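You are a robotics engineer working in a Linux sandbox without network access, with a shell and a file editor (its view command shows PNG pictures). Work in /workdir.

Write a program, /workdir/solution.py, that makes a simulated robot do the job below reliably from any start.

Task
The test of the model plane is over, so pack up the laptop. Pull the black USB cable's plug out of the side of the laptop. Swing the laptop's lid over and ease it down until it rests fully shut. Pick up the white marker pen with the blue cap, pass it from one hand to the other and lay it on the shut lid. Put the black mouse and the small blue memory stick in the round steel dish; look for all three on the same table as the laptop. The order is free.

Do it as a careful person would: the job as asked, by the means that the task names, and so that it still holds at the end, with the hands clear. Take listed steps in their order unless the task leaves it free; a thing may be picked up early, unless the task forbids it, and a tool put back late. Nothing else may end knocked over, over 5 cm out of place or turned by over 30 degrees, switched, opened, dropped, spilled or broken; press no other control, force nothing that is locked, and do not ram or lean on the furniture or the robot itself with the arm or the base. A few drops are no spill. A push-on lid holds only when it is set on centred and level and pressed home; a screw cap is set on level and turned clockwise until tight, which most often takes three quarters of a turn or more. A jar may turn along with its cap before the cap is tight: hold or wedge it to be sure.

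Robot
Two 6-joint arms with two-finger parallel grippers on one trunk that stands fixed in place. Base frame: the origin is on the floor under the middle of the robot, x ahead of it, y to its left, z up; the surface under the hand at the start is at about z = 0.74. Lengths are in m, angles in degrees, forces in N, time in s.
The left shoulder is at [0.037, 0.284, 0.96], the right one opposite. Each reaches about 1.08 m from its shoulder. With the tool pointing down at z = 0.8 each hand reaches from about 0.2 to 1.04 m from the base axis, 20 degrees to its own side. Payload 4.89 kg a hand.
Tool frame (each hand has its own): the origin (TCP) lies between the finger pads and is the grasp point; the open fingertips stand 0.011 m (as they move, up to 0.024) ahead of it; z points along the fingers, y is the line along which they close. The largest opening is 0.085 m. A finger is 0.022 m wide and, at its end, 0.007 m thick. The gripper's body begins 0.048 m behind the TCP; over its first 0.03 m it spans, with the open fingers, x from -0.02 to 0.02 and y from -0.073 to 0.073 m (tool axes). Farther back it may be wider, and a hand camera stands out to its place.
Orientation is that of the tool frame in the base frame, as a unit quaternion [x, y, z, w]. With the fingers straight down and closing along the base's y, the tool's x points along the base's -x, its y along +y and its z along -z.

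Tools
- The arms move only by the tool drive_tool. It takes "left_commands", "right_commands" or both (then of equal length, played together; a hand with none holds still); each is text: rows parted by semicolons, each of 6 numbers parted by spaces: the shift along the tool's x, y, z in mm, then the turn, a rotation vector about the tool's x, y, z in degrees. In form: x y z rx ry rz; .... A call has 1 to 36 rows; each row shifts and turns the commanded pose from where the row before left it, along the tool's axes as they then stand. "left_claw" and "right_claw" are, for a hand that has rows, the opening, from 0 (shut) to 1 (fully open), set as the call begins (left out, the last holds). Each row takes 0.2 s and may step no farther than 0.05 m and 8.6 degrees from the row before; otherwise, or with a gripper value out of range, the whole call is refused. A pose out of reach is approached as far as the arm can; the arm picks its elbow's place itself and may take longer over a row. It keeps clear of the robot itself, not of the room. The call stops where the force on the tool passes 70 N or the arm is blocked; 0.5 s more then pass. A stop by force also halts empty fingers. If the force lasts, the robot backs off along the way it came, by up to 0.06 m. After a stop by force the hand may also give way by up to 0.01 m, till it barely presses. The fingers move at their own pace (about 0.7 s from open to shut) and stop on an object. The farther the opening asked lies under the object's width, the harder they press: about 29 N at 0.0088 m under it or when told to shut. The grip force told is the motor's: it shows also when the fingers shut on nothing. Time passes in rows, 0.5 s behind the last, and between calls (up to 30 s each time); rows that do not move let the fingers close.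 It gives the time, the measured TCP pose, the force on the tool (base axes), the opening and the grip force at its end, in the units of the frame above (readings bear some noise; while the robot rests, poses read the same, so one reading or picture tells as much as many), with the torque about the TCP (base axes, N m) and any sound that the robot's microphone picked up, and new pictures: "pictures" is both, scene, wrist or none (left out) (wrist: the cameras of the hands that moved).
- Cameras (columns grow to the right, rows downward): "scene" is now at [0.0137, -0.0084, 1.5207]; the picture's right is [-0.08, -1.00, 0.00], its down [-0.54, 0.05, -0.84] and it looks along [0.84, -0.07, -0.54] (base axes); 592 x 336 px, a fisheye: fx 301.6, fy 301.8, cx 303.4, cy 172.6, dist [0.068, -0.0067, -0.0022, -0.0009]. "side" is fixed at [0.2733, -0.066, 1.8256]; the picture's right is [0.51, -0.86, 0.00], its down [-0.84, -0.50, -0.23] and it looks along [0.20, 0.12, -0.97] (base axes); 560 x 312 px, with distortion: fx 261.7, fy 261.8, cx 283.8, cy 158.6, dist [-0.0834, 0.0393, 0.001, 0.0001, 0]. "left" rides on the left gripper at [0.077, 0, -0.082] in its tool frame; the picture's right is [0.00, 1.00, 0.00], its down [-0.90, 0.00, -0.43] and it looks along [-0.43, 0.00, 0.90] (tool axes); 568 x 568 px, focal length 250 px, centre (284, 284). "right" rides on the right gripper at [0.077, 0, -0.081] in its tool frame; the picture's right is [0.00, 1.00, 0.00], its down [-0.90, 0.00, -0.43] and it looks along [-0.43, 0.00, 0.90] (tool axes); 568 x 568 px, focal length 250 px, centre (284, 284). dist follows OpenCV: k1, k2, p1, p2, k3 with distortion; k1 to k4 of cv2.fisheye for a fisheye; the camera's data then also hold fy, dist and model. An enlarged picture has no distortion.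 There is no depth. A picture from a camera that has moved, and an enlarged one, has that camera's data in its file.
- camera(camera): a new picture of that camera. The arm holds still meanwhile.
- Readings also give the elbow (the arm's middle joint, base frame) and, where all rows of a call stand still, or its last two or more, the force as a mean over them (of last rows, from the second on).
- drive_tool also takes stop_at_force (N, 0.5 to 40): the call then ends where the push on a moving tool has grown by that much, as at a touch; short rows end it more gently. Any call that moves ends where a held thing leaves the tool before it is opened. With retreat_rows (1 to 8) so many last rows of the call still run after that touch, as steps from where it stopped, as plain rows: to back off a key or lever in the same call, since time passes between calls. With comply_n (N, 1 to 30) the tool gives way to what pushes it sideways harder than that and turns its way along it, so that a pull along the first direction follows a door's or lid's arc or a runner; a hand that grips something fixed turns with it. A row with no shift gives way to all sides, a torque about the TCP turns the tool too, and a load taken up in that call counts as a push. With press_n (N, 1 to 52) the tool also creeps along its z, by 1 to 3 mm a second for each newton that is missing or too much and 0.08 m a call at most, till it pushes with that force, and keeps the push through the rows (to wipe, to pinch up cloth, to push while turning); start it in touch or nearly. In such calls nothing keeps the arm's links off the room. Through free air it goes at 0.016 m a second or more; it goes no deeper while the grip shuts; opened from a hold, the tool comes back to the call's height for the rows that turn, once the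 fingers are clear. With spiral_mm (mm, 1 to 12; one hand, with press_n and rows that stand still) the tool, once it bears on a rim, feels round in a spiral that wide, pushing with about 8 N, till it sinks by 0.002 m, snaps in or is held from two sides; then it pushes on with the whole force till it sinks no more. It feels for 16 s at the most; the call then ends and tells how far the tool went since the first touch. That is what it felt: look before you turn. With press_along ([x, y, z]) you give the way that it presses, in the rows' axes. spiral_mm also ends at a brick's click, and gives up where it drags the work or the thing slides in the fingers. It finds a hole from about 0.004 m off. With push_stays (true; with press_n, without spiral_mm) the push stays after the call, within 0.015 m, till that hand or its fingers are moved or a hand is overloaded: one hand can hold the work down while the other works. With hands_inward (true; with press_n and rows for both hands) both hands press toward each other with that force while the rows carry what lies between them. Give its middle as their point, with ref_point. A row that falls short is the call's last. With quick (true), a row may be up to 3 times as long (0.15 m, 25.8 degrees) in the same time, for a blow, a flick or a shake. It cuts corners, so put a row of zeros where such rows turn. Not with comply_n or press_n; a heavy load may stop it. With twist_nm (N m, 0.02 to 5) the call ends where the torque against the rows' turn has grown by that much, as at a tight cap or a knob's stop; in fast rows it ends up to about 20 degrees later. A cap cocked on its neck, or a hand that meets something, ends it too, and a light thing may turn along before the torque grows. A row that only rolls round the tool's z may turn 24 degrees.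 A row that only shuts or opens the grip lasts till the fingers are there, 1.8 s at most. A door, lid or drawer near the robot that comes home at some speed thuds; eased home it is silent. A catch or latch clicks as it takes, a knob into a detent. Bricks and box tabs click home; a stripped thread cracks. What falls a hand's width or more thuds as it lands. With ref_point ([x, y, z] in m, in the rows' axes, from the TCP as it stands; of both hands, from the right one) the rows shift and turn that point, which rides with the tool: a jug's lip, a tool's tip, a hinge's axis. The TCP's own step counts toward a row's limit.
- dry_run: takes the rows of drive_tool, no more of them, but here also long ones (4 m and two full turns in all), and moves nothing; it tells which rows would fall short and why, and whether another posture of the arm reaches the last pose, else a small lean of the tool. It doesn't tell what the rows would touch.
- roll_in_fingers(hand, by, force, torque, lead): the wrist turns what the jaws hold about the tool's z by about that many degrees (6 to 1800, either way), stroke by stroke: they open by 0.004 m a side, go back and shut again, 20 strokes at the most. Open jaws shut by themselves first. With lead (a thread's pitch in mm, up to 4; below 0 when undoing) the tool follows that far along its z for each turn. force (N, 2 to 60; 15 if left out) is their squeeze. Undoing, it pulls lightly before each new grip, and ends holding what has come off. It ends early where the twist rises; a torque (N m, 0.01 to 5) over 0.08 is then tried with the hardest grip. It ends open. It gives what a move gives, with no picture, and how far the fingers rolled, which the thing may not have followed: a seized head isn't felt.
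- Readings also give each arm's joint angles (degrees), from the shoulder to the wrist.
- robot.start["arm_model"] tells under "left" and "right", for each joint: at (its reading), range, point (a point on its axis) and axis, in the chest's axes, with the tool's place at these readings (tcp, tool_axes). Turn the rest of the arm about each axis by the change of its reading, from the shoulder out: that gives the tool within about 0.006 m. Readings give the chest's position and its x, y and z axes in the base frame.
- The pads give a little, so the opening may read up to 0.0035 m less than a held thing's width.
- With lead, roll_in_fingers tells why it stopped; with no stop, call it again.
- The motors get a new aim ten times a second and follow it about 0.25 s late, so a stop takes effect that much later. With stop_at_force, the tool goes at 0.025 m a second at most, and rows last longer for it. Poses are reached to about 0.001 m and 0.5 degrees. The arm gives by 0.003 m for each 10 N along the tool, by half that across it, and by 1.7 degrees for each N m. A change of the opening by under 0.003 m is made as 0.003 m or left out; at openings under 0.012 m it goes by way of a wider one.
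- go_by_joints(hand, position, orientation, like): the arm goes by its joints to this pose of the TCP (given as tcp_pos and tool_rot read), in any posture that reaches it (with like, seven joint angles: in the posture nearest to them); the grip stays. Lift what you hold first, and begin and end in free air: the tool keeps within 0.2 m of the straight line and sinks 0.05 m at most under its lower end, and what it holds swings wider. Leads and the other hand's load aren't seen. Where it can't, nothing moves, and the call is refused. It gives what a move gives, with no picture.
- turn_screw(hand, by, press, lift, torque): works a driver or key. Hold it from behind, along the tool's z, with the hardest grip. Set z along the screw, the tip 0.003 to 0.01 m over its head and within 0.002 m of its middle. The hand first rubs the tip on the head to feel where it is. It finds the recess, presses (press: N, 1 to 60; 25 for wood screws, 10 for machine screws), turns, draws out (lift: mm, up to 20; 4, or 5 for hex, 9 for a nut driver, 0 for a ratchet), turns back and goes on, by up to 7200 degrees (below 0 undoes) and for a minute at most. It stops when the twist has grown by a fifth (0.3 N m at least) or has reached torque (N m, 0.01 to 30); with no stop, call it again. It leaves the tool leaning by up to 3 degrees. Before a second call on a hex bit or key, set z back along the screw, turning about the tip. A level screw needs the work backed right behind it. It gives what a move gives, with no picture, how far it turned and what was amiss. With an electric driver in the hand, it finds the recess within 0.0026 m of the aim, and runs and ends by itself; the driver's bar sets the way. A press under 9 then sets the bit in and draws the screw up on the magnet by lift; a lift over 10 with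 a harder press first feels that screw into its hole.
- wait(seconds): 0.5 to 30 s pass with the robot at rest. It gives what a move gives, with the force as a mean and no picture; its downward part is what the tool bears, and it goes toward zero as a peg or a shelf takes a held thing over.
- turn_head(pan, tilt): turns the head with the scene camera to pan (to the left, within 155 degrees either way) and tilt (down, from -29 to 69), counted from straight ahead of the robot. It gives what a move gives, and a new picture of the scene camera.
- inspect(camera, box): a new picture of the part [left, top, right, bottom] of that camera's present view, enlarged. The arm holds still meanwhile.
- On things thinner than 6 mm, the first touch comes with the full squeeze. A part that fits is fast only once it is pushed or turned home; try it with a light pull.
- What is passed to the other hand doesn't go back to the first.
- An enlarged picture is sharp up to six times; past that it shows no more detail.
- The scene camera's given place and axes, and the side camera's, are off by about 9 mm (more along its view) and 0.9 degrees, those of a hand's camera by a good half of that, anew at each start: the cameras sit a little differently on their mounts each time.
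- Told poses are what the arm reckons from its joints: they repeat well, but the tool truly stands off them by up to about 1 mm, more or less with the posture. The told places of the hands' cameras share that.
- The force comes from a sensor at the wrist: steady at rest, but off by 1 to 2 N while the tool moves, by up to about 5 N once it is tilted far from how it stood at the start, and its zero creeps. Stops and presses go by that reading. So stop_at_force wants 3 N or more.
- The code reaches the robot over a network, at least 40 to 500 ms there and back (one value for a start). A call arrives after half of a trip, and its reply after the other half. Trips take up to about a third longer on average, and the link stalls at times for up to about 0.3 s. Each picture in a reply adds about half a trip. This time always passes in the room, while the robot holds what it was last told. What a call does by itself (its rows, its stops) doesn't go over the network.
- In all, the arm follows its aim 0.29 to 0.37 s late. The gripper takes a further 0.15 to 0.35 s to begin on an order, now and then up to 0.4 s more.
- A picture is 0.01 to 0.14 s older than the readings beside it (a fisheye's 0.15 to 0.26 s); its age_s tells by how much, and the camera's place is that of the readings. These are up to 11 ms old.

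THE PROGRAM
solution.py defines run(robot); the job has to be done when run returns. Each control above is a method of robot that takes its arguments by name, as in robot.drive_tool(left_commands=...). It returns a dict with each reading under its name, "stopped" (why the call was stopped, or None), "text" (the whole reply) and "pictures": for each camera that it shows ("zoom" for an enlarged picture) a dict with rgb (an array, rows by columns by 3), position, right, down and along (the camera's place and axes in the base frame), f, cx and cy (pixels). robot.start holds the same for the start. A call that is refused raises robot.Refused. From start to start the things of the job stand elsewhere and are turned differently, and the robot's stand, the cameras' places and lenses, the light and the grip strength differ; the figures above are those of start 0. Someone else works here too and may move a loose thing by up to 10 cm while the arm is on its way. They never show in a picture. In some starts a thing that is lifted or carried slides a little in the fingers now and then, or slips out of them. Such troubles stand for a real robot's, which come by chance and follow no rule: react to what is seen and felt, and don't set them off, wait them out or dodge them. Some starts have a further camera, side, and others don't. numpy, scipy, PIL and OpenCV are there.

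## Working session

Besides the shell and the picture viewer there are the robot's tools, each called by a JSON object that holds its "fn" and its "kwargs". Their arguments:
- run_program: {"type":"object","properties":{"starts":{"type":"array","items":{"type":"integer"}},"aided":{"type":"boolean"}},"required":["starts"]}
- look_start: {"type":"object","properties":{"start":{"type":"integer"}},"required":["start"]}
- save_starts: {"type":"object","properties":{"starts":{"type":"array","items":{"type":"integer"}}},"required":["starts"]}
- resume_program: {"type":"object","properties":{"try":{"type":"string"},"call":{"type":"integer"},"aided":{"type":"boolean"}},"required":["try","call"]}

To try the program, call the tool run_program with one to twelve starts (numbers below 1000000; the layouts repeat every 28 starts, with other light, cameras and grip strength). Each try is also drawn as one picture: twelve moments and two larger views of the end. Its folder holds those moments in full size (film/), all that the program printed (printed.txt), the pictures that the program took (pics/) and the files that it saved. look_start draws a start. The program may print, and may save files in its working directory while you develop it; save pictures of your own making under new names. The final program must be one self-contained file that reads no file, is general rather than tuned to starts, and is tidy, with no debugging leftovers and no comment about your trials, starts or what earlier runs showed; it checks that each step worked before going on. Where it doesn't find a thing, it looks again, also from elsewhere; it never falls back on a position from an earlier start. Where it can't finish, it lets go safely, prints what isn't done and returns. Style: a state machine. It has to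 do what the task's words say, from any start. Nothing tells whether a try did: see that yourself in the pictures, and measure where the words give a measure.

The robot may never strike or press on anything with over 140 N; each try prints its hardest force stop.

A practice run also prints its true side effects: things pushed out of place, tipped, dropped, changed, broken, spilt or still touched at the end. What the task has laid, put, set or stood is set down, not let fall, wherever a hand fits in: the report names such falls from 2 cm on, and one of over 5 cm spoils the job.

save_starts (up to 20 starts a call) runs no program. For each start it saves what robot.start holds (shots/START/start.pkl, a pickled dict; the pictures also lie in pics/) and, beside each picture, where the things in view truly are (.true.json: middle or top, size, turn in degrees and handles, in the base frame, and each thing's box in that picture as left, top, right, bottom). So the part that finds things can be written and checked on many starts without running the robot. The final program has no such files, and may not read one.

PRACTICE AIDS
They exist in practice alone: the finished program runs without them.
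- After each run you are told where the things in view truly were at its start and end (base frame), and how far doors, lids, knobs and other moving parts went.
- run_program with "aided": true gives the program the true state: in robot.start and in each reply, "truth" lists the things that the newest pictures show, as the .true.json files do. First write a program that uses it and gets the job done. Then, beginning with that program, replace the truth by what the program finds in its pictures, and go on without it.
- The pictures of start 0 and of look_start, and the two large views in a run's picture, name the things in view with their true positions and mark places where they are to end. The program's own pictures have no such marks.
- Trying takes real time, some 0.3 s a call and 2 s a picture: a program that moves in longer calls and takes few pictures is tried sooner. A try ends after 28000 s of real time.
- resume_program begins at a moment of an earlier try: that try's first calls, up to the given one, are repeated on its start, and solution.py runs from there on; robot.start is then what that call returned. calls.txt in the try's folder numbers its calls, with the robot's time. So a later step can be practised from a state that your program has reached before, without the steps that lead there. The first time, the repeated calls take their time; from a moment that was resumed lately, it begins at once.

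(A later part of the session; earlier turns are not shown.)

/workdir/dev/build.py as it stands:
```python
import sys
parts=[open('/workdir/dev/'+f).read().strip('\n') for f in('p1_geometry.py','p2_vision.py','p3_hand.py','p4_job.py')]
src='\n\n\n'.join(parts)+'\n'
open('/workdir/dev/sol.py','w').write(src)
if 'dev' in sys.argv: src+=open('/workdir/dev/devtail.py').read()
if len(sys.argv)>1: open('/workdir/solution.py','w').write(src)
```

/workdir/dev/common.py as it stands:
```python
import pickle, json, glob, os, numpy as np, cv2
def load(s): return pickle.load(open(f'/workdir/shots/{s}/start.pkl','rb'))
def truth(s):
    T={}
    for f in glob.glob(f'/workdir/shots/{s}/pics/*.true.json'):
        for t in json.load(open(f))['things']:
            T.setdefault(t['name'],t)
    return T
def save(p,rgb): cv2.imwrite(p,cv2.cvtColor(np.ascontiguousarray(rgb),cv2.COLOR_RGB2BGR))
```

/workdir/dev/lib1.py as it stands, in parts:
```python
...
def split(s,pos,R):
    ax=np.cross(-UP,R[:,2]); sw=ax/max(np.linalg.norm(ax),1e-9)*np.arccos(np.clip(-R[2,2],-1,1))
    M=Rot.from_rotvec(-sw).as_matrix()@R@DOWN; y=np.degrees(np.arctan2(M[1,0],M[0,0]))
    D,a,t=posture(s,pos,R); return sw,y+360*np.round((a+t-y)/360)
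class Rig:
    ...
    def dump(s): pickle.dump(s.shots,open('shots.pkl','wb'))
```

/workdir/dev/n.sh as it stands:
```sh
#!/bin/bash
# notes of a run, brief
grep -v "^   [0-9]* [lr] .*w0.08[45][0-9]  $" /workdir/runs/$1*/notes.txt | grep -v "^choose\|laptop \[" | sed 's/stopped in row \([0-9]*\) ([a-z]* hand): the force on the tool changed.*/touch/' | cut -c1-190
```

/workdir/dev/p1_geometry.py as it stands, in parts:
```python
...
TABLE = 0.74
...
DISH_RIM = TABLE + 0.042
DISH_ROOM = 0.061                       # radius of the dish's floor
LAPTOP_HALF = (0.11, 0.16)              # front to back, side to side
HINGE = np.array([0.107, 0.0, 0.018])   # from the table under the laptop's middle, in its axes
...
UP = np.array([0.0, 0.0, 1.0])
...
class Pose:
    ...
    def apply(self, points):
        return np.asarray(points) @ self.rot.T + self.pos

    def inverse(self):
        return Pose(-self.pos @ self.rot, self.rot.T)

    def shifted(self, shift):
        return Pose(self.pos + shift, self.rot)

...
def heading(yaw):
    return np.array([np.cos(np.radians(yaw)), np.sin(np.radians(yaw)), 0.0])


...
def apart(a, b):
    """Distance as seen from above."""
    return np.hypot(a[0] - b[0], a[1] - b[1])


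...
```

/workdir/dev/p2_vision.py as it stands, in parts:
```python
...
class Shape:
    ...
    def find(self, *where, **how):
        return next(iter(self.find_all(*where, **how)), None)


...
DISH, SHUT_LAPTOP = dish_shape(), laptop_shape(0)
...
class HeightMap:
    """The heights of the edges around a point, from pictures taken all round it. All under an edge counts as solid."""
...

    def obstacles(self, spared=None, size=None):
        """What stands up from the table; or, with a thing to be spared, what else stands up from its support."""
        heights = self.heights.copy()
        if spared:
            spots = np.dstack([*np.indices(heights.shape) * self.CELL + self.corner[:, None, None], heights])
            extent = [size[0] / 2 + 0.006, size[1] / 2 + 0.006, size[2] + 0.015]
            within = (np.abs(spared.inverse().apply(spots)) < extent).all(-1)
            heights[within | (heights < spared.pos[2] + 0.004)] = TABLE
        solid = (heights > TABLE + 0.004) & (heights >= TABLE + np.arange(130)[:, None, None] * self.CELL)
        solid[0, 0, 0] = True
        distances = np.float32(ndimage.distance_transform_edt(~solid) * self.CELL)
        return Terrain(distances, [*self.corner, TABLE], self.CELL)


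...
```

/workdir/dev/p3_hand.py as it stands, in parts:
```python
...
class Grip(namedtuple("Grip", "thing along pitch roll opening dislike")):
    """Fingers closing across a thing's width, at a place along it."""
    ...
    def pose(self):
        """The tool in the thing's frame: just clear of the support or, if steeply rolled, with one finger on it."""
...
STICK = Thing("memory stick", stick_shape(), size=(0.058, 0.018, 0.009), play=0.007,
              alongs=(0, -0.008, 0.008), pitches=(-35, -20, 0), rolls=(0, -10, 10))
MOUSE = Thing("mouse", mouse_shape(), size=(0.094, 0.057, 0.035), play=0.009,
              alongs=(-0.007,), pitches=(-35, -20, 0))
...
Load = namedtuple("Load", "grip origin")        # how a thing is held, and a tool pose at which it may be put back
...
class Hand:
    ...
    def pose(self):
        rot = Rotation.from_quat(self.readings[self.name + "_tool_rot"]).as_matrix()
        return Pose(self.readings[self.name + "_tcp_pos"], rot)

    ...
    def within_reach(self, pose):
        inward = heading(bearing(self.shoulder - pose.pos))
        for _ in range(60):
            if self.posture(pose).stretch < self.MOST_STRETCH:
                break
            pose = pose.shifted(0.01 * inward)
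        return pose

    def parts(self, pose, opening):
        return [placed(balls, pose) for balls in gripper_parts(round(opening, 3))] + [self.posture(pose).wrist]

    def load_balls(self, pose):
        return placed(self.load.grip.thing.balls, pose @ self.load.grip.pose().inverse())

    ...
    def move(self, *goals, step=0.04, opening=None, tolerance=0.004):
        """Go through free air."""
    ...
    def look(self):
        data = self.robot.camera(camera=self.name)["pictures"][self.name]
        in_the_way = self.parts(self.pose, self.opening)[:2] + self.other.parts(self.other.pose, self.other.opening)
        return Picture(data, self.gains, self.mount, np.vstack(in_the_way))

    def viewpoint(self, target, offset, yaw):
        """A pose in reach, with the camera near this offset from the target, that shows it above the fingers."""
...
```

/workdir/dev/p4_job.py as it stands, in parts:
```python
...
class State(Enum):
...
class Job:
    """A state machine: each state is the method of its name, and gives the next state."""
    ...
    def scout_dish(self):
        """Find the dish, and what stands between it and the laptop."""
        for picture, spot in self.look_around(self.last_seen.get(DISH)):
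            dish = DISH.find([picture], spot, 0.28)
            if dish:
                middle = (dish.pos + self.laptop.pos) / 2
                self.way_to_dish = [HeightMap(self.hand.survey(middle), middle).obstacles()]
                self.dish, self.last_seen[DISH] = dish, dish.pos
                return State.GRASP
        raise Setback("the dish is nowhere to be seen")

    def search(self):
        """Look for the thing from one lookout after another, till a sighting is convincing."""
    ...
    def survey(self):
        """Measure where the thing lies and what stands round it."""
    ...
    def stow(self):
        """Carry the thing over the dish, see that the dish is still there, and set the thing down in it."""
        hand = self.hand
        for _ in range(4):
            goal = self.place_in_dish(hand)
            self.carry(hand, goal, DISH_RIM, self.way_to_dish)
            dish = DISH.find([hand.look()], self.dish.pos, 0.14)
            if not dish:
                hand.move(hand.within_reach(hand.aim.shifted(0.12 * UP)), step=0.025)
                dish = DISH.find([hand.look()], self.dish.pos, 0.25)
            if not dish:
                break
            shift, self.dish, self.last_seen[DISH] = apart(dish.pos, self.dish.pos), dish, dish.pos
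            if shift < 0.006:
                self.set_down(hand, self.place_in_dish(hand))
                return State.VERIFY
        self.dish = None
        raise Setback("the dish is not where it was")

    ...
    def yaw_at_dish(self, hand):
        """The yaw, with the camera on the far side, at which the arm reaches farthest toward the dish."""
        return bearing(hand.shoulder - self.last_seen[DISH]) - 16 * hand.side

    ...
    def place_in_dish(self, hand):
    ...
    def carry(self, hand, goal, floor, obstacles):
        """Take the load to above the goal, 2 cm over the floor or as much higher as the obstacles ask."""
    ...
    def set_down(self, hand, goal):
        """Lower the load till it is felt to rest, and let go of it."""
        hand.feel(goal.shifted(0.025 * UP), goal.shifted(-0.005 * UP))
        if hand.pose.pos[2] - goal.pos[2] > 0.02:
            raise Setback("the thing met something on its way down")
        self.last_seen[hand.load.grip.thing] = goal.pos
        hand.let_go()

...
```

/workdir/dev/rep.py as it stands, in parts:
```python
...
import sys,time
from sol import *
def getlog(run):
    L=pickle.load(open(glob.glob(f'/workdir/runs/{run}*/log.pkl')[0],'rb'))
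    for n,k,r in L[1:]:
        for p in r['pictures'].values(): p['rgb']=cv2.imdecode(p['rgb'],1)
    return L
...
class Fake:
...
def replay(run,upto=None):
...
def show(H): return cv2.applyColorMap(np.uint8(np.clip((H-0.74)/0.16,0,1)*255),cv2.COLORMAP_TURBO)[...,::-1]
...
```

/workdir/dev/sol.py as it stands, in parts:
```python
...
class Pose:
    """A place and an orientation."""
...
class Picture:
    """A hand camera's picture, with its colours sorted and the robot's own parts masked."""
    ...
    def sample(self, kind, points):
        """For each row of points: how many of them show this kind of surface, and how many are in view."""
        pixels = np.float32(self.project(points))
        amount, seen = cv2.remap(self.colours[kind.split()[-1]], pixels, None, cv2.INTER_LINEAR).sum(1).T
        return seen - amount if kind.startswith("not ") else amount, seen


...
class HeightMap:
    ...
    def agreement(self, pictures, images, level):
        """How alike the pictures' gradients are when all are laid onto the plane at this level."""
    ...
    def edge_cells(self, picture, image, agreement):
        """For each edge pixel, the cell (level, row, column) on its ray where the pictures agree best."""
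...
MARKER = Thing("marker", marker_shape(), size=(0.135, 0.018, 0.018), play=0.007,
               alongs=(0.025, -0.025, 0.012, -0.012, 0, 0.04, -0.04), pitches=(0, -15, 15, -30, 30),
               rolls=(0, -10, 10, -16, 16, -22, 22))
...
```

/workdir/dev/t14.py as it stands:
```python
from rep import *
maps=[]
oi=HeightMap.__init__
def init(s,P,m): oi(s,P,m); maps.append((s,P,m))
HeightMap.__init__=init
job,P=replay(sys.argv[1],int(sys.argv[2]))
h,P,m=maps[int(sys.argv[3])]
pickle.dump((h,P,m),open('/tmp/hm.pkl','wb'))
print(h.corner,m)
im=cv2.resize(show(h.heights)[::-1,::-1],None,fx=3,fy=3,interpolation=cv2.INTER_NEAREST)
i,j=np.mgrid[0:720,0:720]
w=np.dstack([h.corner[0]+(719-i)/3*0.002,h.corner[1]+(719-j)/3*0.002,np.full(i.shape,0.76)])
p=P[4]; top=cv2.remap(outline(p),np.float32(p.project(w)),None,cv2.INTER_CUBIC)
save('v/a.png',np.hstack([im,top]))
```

View /workdir/dev/v/a.png

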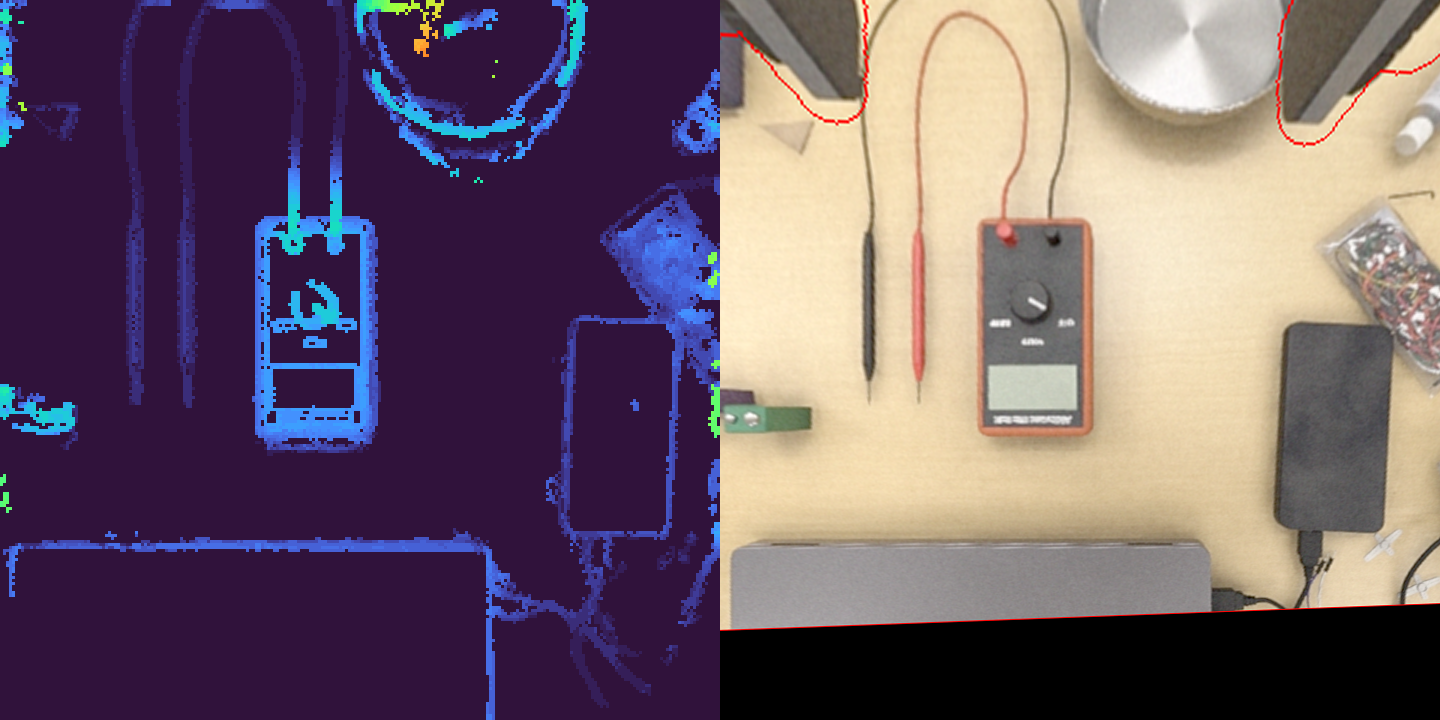

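```bash
cd /workdir/dev; cat > ed.py <<'E'
def sub(f,a,b,n=1):
    f={1:'p1_geometry.py',2:'p2_vision.py',3:'p3_hand.py',4:'p4_job.py'}[f]
    s=open(f).read(); assert s.count(a)==n,(f,a,s.count(a)); open(f,'w').write(s.replace(a,b))
E
python3 - <<'E'
from ed import sub
sub(3,'''self.other.parts(self.other.pose, self.other.opening)
''','''self.other.parts(self.other.pose, self.other.opening)
        if self.load:
            in_the_way.append(self.load_balls(self.pose))
''')
sub(4,'''                self.way_to_dish = [HeightMap(self.hand.survey(middle), middle).obstacles()]
''','''                self.way_to_dish = [HeightMap(self.hand.survey(middle), middle).obstacles(dish, DISH_GLARE)]
''')
sub(1,'''LAPTOP_HALF =''','''DISH_GLARE = (0.15, 0.15, 0.2)          # the space in which reflections in the steel pass for edges
LAPTOP_HALF =''')
sub(2,'''    def obstacles(self, spared=None, size=None):
        """What stands up from the table; or, with a thing to be spared, what else stands up from its support."""
        heights = self.heights.copy()
        if spared:
            spots = np.dstack([*np.indices(heights.shape) * self.CELL + self.corner[:, None, None], heights])
            extent = [size[0] / 2 + 0.006, size[1] / 2 + 0.006, size[2] + 0.015]
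            within = (np.abs(spared.inverse().apply(spots)) < extent).all(-1)
            heights[within | (heights < spared.pos[2] + 0.004)] = TABLE
        solid = (heights > TABLE + 0.004) & (heights >= TABLE + np.arange(130)[:, None, None] * self.CELL)
''','''    def obstacles(self, spared, size):
        """What else, besides the spared thing of this size, stands up from that thing's support."""
        spots = np.dstack([*np.indices(self.heights.shape) * self.CELL + self.corner[:, None, None], self.heights])
        extent = [size[0] / 2 + 0.006, size[1] / 2 + 0.006, size[2] + 0.015]
        within = (np.abs(spared.inverse().apply(spots)) < extent).all(-1)
        standing = ~within & (self.heights > spared.pos[2] + 0.004)
        solid = standing & (self.heights >= TABLE + np.arange(130)[:, None, None] * self.CELL)
''')
sub(4,'''            goal = self.place_in_dish(hand)
            self.carry(hand, goal, DISH_RIM, self.way_to_dish)
            dish = DISH.find([hand.look()], self.dish.pos, 0.14)
            if not dish:
                hand.move(hand.within_reach(hand.aim.shifted(0.12 * UP)), step=0.025)
                dish = DISH.find([hand.look()], self.dish.pos, 0.25)
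            if not dish:
                break
            shift, self.dish, self.last_seen[DISH] = apart(dish.pos, self.dish.pos), dish, dish.pos
            if shift < 0.006:
                self.set_down(hand, self.place_in_dish(hand))
                return State.VERIFY
''','''            self.carry(hand, self.place_in_dish(hand), DISH_RIM, self.way_to_dish)
            dish = DISH.find([hand.look()], self.dish.pos, 0.14)
            if not dish:
                higher = hand.within_reach(hand.aim.shifted(0.06 * UP))
                hand.move(higher, higher.shifted(0.17 * heading(self.yaw_at_dish(hand))), step=0.025)
                dish = DISH.find([hand.look()], self.dish.pos, 0.25)
            if not dish:
                break
            shift, self.dish, self.last_seen[DISH] = apart(dish.pos, self.dish.pos), dish, dish.pos
            if shift < 0.008:
                goal = self.place_in_dish(hand)
                if apart(hand.pose.pos, goal.pos) > 0.01:
                    self.carry(hand, goal, DISH_RIM, self.way_to_dish)
                self.set_down(hand, goal)
                return State.VERIFY
''')
E
python3 build.py; cat > t15.py <<'E'
from rep import *
# dish finder with the load masked, straight from the logs
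for r in sys.argv[1:]:
    L=getlog(r); notes=open(glob.glob(f'/workdir/runs/{r}*/notes.txt')[0]).read().split('\n')
    T=truth(int(r.split('start')[1])%28)['dish']; true=np.array(T.get('top') or T.get('middle'))
    f=Fake(L); job=Job(f); h=job.right; h.mount=np.zeros(6); n=0
    for l in notes:
        if l.startswith('  grip'): g=eval(l[7:].replace('np.float64',''))
        if l.startswith('stow call') and n<2:
            n+=1; k=int(l.split()[-1])+2; assert L[k][0]=='camera'
            h.readings.update(L[k-1][2]); thing=MOUSE if h.opening>0.04 else STICK
            out=[]
            for load in (None,Load(Grip(thing,*g),None)):
                h.load=load; f.i=k-1; p=h.look(); s=DISH.find([p],true,0.14,leniency=0.2)
                out.append(s and (np.round(1000*(s.pos-true)[:2]).tolist(),round(float(s.score),2)))
            print(r,thing.name,'z%.3f'%h.pose.pos[2],out)
E
python3 t15.py 010_start110 010_start109 010_start113 010_start130 010_start132 010_start136 010_start115 010_start112 007_start64
```

```text
010_start110 memory stick z0.830 [([-6.0, -12.0], 0.93), ([-6.0, -12.0], 0.93)]
010_start110 mouse z0.866 [([-8.0, -8.0], 0.79), None]
010_start109 memory stick z0.829 [([-5.0, -1.0], 0.93), ([-5.0, -1.0], 0.94)]
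010_start109 mouse z0.851 [([-5.0, -1.0], 0.85), None]Traceback (most recent call last):
  File "/workdir/dev/t15.py", line 10, in <module>
    n+=1; k=int(l.split()[-1])+2; assert L[k][0]=='camera'
                                         ^^^^^^^^^^^^^^^^^
AssertionError
```

```bash
cd /workdir/dev; python3 - <<'E'
from ed import sub
sub(2,'''        kind, _, points = self.parts[0]
        anchor''','''        """The places worth trying; with many yaws, only those where the first part's middle looks right."""
        kind, _, points = self.parts[0]
        anchor''')
sub(2,'''        votes = sum(picture.sample(kind, frame.apply(spots)[:, None])[0] for picture in pictures)
        spots = spots[votes > 0.3 * len(pictures)]
''','''        if len(yaws) > 1:
            votes = sum(picture.sample(kind, frame.apply(spots)[:, None])[0] for picture in pictures)
            spots = spots[votes > 0.3 * len(pictures)]
''')
sub(2,'''"""A thing's looks, as parts (kind of surface, weight, points); the first part's middle seeds the search."""''','''"""A thing's looks, as parts: each a kind of surface, a weight, and points that show it."""''')
E
python3 build.py; sed -i "s/k=int(l.split()\[-1\])+2; assert L\[k\]\[0\]=='camera'/k=next(k for k in range(int(l.split()[-1])+1,999) if L[k][0]=='camera')/" t15.py; python3 t15.py 010_start110 010_start109 010_start113 010_start130 010_start132 010_start136 010_start115 010_start112 007_start64
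```

```text
010_start110 memory stick z0.830 [([-6.0, -11.0], 0.93), ([-6.0, -11.0], 0.93)]
010_start110 mouse z0.866 [([-8.0, -8.0], 0.79), None]
010_start109 memory stick z0.829 [([-5.0, -1.0], 0.93), ([-5.0, -1.0], 0.94)]
010_start109 mouse z0.851 [([-5.0, -1.0], 0.85), ([-4.0, -1.0], 0.65)]
010_start113 memory stick z0.830 [([-3.0, 2.0], 0.91), ([-4.0, 3.0], 0.91)]
010_start113 mouse z0.827 [([-2.0, 1.0], 0.88), ([-2.0, 1.0], 0.79)]
010_start130 memory stick z0.866 [([8.0, 5.0], 0.91), ([8.0, 5.0], 0.91)]
010_start130 mouse z0.902 [None, None]
010_start132 memory stick z0.836 [([-2.0, -3.0], 0.94), ([-2.0, -3.0], 0.94)]
010_start132 mouse z0.826 [([-2.0, -3.0], 0.9), ([-1.0, -3.0], 0.79)]
010_start136 memory stick z0.829 [([0.0, -2.0], 0.96), ([0.0, -2.0], 0.96)]
010_start136 mouse z0.831 [([-1.0, -2.0], 0.9), ([-1.0, -2.0], 0.78)]
010_start115 memory stick z0.830 [([2.0, -6.0], 0.94), ([2.0, -6.0], 0.94)]
010_start115 mouse z0.851 [([2.0, -5.0], 0.86), ([2.0, -4.0], 0.74)]
010_start112 memory stick z0.850 [([4.0, -1.0], 0.91), ([4.0, -1.0], 0.91)]
010_start112 mouse z0.826 [([5.0, -3.0], 0.89), ([5.0, -2.0], 0.85)]
007_start64 memory stick z0.890 [([-3.0, 1.0], 0.9), ([-3.0, 1.0], 0.9)]
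007_start64 mouse z0.865 [([-4.0, -1.0], 0.81), ([-3.0, -0.0], 0.73)]
```

```bash
cd /workdir/dev; python3 - <<'E'
from ed import sub
sub(2,'''        """The places worth trying; with many yaws, only those where the first part's middle looks right."""
''','''        """The places worth trying: those at which the middle of the first part looks right."""
''')
sub(2,'''        if len(yaws) > 1:
            votes = sum(picture.sample(kind, frame.apply(spots)[:, None])[0] for picture in pictures)
            spots = spots[votes > 0.3 * len(pictures)]
''','''        votes = sum(picture.sample(kind, frame.apply(spots)[:, None])[0] for picture in pictures)
        spots = spots[votes > 0.3 * len(pictures)]
''')
sub(3,'''        if self.load:
            in_the_way.append(self.load_balls(self.pose))
''','')
E
python3 build.py dev; for r in 110 109 113 132 136 115 112; do echo $r; ./n.sh 010_start$r | grep -B2 -A3 "^  grip" | grep -v "^lift\|^pull\|^--" | tail -5|cut -c1-90;  ./n.sh 010_start$r | grep "seen" | awk '{printf "%s ",$NF}'; echo; done; grep -h heard ../runs/010*/notes.txt | sort | uniq -c
```

```text
110
   170 l t332 p[0.5174, 0.4548, 0.7697] F[-0.2, -0.5, 1.3] w0.0277 G touch
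   171 l t333 p[0.5174, 0.4548, 0.7698] F[-0.1, -0.2, 0.8] w0.0199  
  grip (np.float64(-0.04), -15, 16, 0.0278, 0.28)
   172 l t334 p[0.5175, 0.4547, 0.7822] F[0.0, 0.0, -0.9] w0.0199  
   173 l t340 p[0.5641, 0.0797, 0.9412] F[-0.3, -0.1, -0.6] w0.0199  
s0.85 s0.90 s0.95 s0.94 s0.93 s0.95 s0.90 s0.93 
109
   170 l t398 p[0.5321, 0.4245, 0.7686] F[1.7, -1.1, 1.0] w0.0315 G 
   171 l t400 p[0.5331, 0.4244, 0.7689] F[1.6, -1.2, 1.1] w0.0201  
  grip (np.float64(-0.025), -30, 0, 0.032, 0.12)
   172 l t401 p[0.5323, 0.4246, 0.7803] F[1.7, -1.1, 0.5] w0.0201  
   173 l t406 p[0.5449, 0.0294, 0.8372] F[1.8, -1.2, 0.7] w0.0201  
s0.88 s0.91 s0.94 s0.94 s0.94 s0.95 s0.86 s0.90 
113
   171 l t334 p[0.3954, 0.3124, 0.7692] F[0.6, 0.4, 1.2] w0.0277 G touch
   172 l t335 p[0.3954, 0.3123, 0.7694] F[0.4, 0.3, 1.3] w0.0167  
  grip (np.float64(0.04), 0, 22, 0.0278, 0.28)
   173 l t337 p[0.3953, 0.3126, 0.7813] F[0.4, 0.2, -0.4] w0.0167  
   174 l t340 p[0.49, 0.1161, 0.809] F[0.7, 0.4, 0.0] w0.0167  
s0.92 s0.90 s0.93 s0.94 s0.89 s0.92 s0.89 s0.92 
132
   172 l t370 p[0.5407, 0.3003, 0.7709] F[0.5, -1.6, 0.5] w0.0273 G touch
   173 l t372 p[0.5407, 0.3002, 0.7709] F[0.6, -1.6, 0.2] w0.0185  
  grip (np.float64(0.04), -15, 22, 0.0278, 0.33999999999999997)
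   174 l t373 p[0.541, 0.3001, 0.783] F[0.2, -1.3, -0.7] w0.0185  
   175 l t376 p[0.4802, 0.0971, 0.8169] F[0.5, -1.3, -0.3] w0.0185  
s0.90 s0.90 s0.93 s0.94 s0.91 s0.93 s0.92 s0.94 
136
   170 l t378 p[0.4506, 0.3218, 0.7703] F[0.3, -0.2, 0.7] w0.0318 G 
   171 l t380 p[0.4506, 0.3217, 0.7703] F[0.2, 0.0, 0.7] w0.0199  
  grip (np.float64(0.04), -15, 10, 0.032, 0.22)
   172 l t381 p[0.4513, 0.3217, 0.7823] F[0.1, -0.3, -0.5] w0.0199  
   173 l t384 p[0.5308, 0.0924, 0.8131] F[-0.1, 0.2, -0.4] w0.0199  
s0.86 s0.89 s0.93 s0.94 s0.93 s0.95 s0.93 s0.92 
115
   176 l t372 p[0.4904, 0.3231, 0.7701] F[1.5, -0.9, 0.4] w0.0316 G 
   177 l t374 p[0.4902, 0.323, 0.7704] F[1.5, -0.9, 0.4] w0.0196  
  grip (np.float64(0.025), -15, 10, 0.032, 0.16)
   178 l t376 p[0.5074, 0.3126, 0.7827] F[1.3, -0.9, 0.2] w0.0196  
   179 l t379 p[0.5348, 0.1128, 0.8229] F[1.7, -0.3, -0.3] w0.0196  
s0.90 s0.91 s0.95 s0.94 s0.96 s0.95 s0.93 s0.93 
112
   170 l t373 p[0.5079, 0.2982, 0.7672] F[0.6, 0.6, 1.5] w0.0316 G 
   171 l t375 p[0.5079, 0.2982, 0.7673] F[0.9, 0.0, 1.5] w0.0168  
  grip (np.float64(0.04), 15, 0, 0.032, 0.12)
   172 l t376 p[0.508, 0.2984, 0.7795] F[0.6, 0.2, 0.5] w0.0168  
   173 l t379 p[0.521, 0.1045, 0.8094] F[0.5, 0.4, 0.4] w0.0168  
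s0.90 s0.90 s0.93 s0.94 s0.94 s0.93 s0.90 s0.93 
      5    135 ['heard: pop']
      1    136 ['heard: pop']
      1    137 ['heard: pop']
      1    406 ['heard: pop']
```

```bash
cd /workdir/dev; python3 t14.py 010_start110 169 -1
```

```text
Traceback (most recent call last):
  File "/workdir/dev/t14.py", line 6, in <module>
    job,P=replay(sys.argv[1],int(sys.argv[2]))
          ~~~~~~^^^^^^^^^^^^^^^^^^^^^^^^^^^^^^
  File "/workdir/dev/rep.py", line 25, in replay
    try: job.run()
         ~~~~~~~^^
  File "/workdir/dev/sol.py", line 813, in run
    state = getattr(self, state.name.lower())()
  File "/workdir/dev/sol.py", line 994, in stow
    self.carry(hand, self.place_in_dish(hand), DISH_RIM, self.way_to_dish)
    ~~~~~~~~~~^^^^^^^^^^^^^^^^^^^^^^^^^^^^^^^^^^^^^^^^^^^^^^^^^^^^^^^^^^^^
  File "/workdir/dev/sol.py", line 1193, in carry
    hand.move(start, end, step=0.025)
    ~~~~~~~~~^^^^^^^^^^^^^^^^^^^^^^^^
  File "/workdir/dev/sol.py", line 695, in move
    stopped = self.drive(goals, step, opening)
  File "/workdir/dev/sol.py", line 680, in drive
    self.readings.update(self.robot.drive_tool(**options))
                         ~~~~~~~~~~~~~~~~~~~~~^^^^^^^^^^^
  File "/workdir/dev/rep.py", line 17, in call
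    assert n==name,(s.i,n,name)
           ^^^^^^^
AssertionError: (97, 'camera', 'drive_tool')
```

View /workdir/dev/v/a.png

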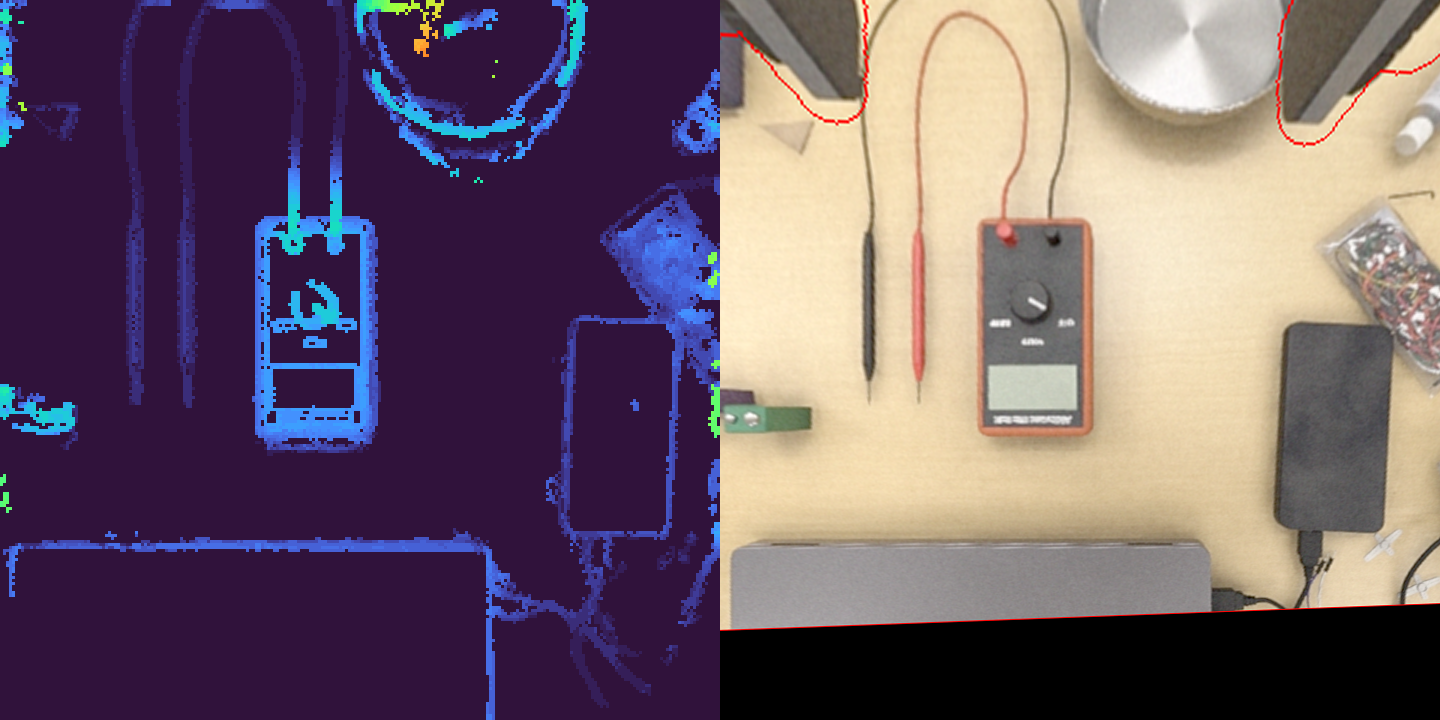

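```bash
cd /workdir/dev; python3 - <<'E'
s=open('rep.py').read()
s=s.replace("from sol import *","""if os.environ.get('OWN'):
    import types
    sol=types.ModuleType('sol'); sys.modules['sol']=sol
    exec(open(glob.glob(f'/workdir/runs/{sys.argv[1]}*/solution.py')[0]).read(),sol.__dict__)
from sol import *""")
open('rep.py','w').write(s)
s=open('t14.py').read()
s=s.replace("save('v/a.png',np.hstack([im,top]))","save('v/a.png',cv2.resize(np.hstack([im,top]),None,fx=0.8,fy=0.8,interpolation=cv2.INTER_AREA))")
open('t14.py','w').write(s)
E
OWN=1 python3 t14.py 010_start110 169 -1
```

```text
[0.26393328 0.24684731] [0.50393328 0.48684731 0.74      ]
```

View /workdir/dev/v/a.png

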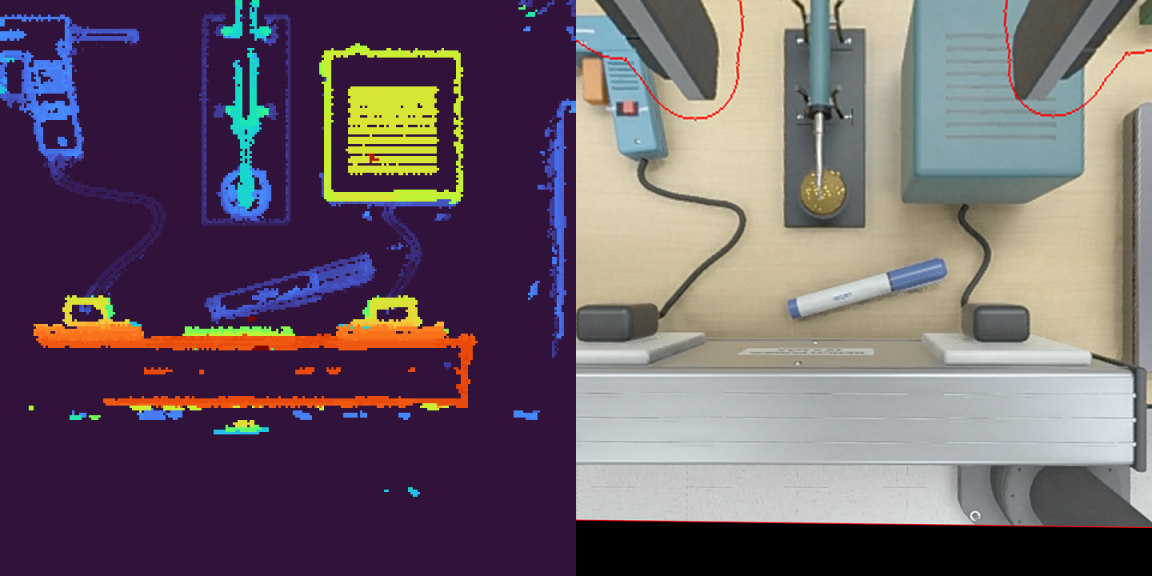

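```bash
cd /workdir/dev; cat > t16.py <<'E'
from rep import *
# cache the rings of a run
rings=[]
oi=HeightMap.__init__
def init(s,P,m): oi(s,P,m); rings.append(([(p.rgb,p.focal,p.centre,p.pose.pos,p.pose.rot,p.clear) for p in P],m))
HeightMap.__init__=init
replay(sys.argv[1])
pickle.dump(rings,open('/tmp/rings_%s.pkl'%sys.argv[1][-3:],'wb'))
E
(for r in 110 132 113; do OWN=1 python3 t16.py 010_start$r; done) & (for r in 109 115 136; do OWN=1 python3 t16.py 010_start$r; done); wait
cat > t17.py <<'E'
from rep import *
def pics(ring):
    out=[]
    for rgb,f,c,pos,rot,clear in ring:
        p=Picture.__new__(Picture); p.rgb,p.focal,p.centre,p.pose,p.clear=rgb,f,c,Pose(pos,rot),clear; out.append(p)
    return out
rows=[]
for r,i in (('110',-1),('109',-1),('132',-1),('115',-1)):
    ring,m=pickle.load(open(f'/tmp/rings_{r}.pkl','rb'))[i]; P=pics(ring)
    s=HeightMap.__new__(HeightMap); s.corner=np.array(m[:2])-0.24
    images = [np.dstack([16 * np.sqrt(cv2.GaussianBlur(p.rgb.astype(np.float32), (0, 0), 0.7)), p.clear / np.float32(255)]) for p in P]
    ag=np.array([s.agreement(P,images,l) for l in s.LEVELS]); edges=[s.edge_cells(p,im,ag) for p,im in zip(P,images)]
    votes=np.zeros(ag.shape,np.uint8)
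    for c in edges:
        mk=np.zeros_like(votes); mk[tuple(c)]=1; votes+=ndimage.maximum_filter(mk,3)
    c=np.hstack(edges); c=c[:,votes[tuple(c)]>=4]
    lab,n=ndimage.label(votes>=4,np.ones((3,3,3))); size=np.bincount(lab[tuple(c)])[lab[tuple(c)]]
    col=[]
    for least in (0,25,80):
        H=np.full((240,240),TABLE); l,a,b=c[:,size>=least]; np.maximum.at(H,(a,b),s.LEVELS[l])
        col.append(cv2.resize(show(H)[::-1,::-1],None,fx=1.5,fy=1.5,interpolation=cv2.INTER_NEAREST))
    rows.append(np.vstack(col))
save('v/a.png',np.hstack(rows))
E
python3 t17.py
```

```text
The laptop is packed up.
The laptop is packed up.
The laptop is packed up.
The laptop is packed up.
The laptop is packed up.
The laptop is packed up.
```

View /workdir/dev/v/a.png

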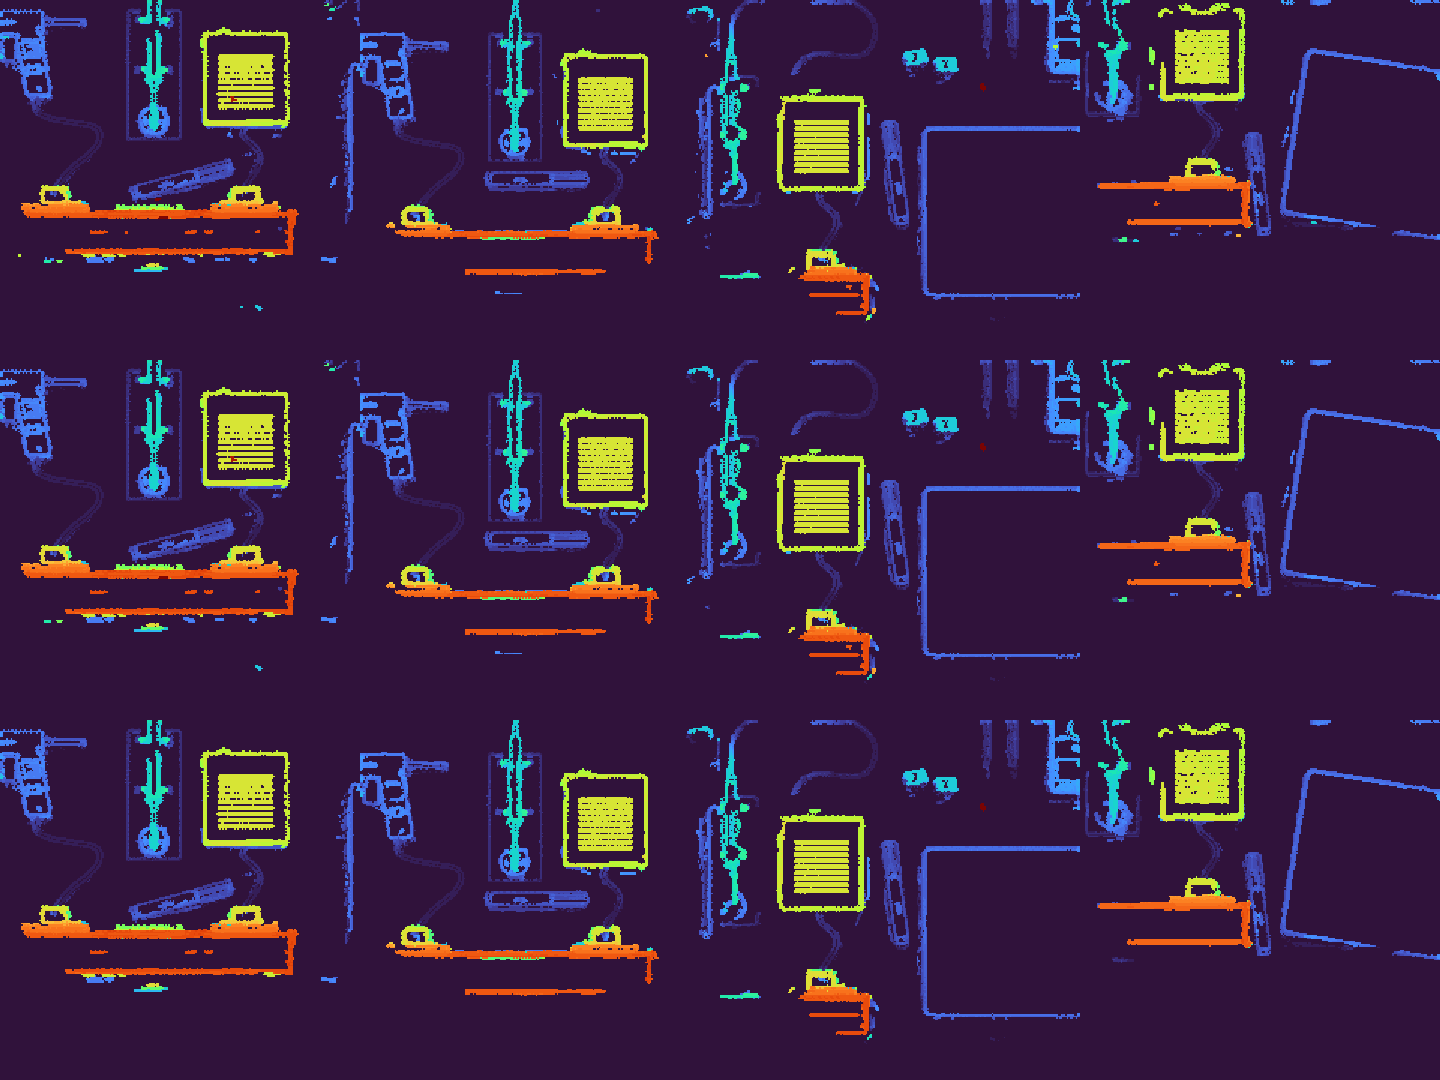

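```bash
cd /workdir/dev; python3 - <<'E'
from ed import sub
sub(2,'''        level, row, column = cells[:, votes[tuple(cells)] >= self.WITNESSES]
''','''        cluster = ndimage.label(votes >= self.WITNESSES, np.ones((3, 3, 3)))[0][tuple(cells)]
        level, row, column = cells[:, (cluster > 0) & (np.bincount(cluster)[cluster] >= self.LEAST_CLUSTER)]
''')
sub(2,'''    WITNESSES = 4
''','''    WITNESSES = 4           # pictures that must show an edge
    LEAST_CLUSTER = 60      # edge pixels; fewer are a chance match
''')
E
python3 build.py dev; python3 - <<'E'
from rep import *
ring,m=pickle.load(open('/tmp/rings_110.pkl','rb'))[-1]
P=[]
for rgb,f,c,pos,rot,clear in ring:
    p=Picture.__new__(Picture); p.rgb,p.focal,p.centre,p.pose,p.clear=rgb,f,c,Pose(pos,rot),clear; P.append(p)
h=HeightMap(P,m); print(h.heights.max()); t=h.obstacles(Pose([0.5,0.48,0.74]),MARKER.size); print(t.distances.shape)
E
```

```text
0.9020000000000001
(240, 240, 130)
```

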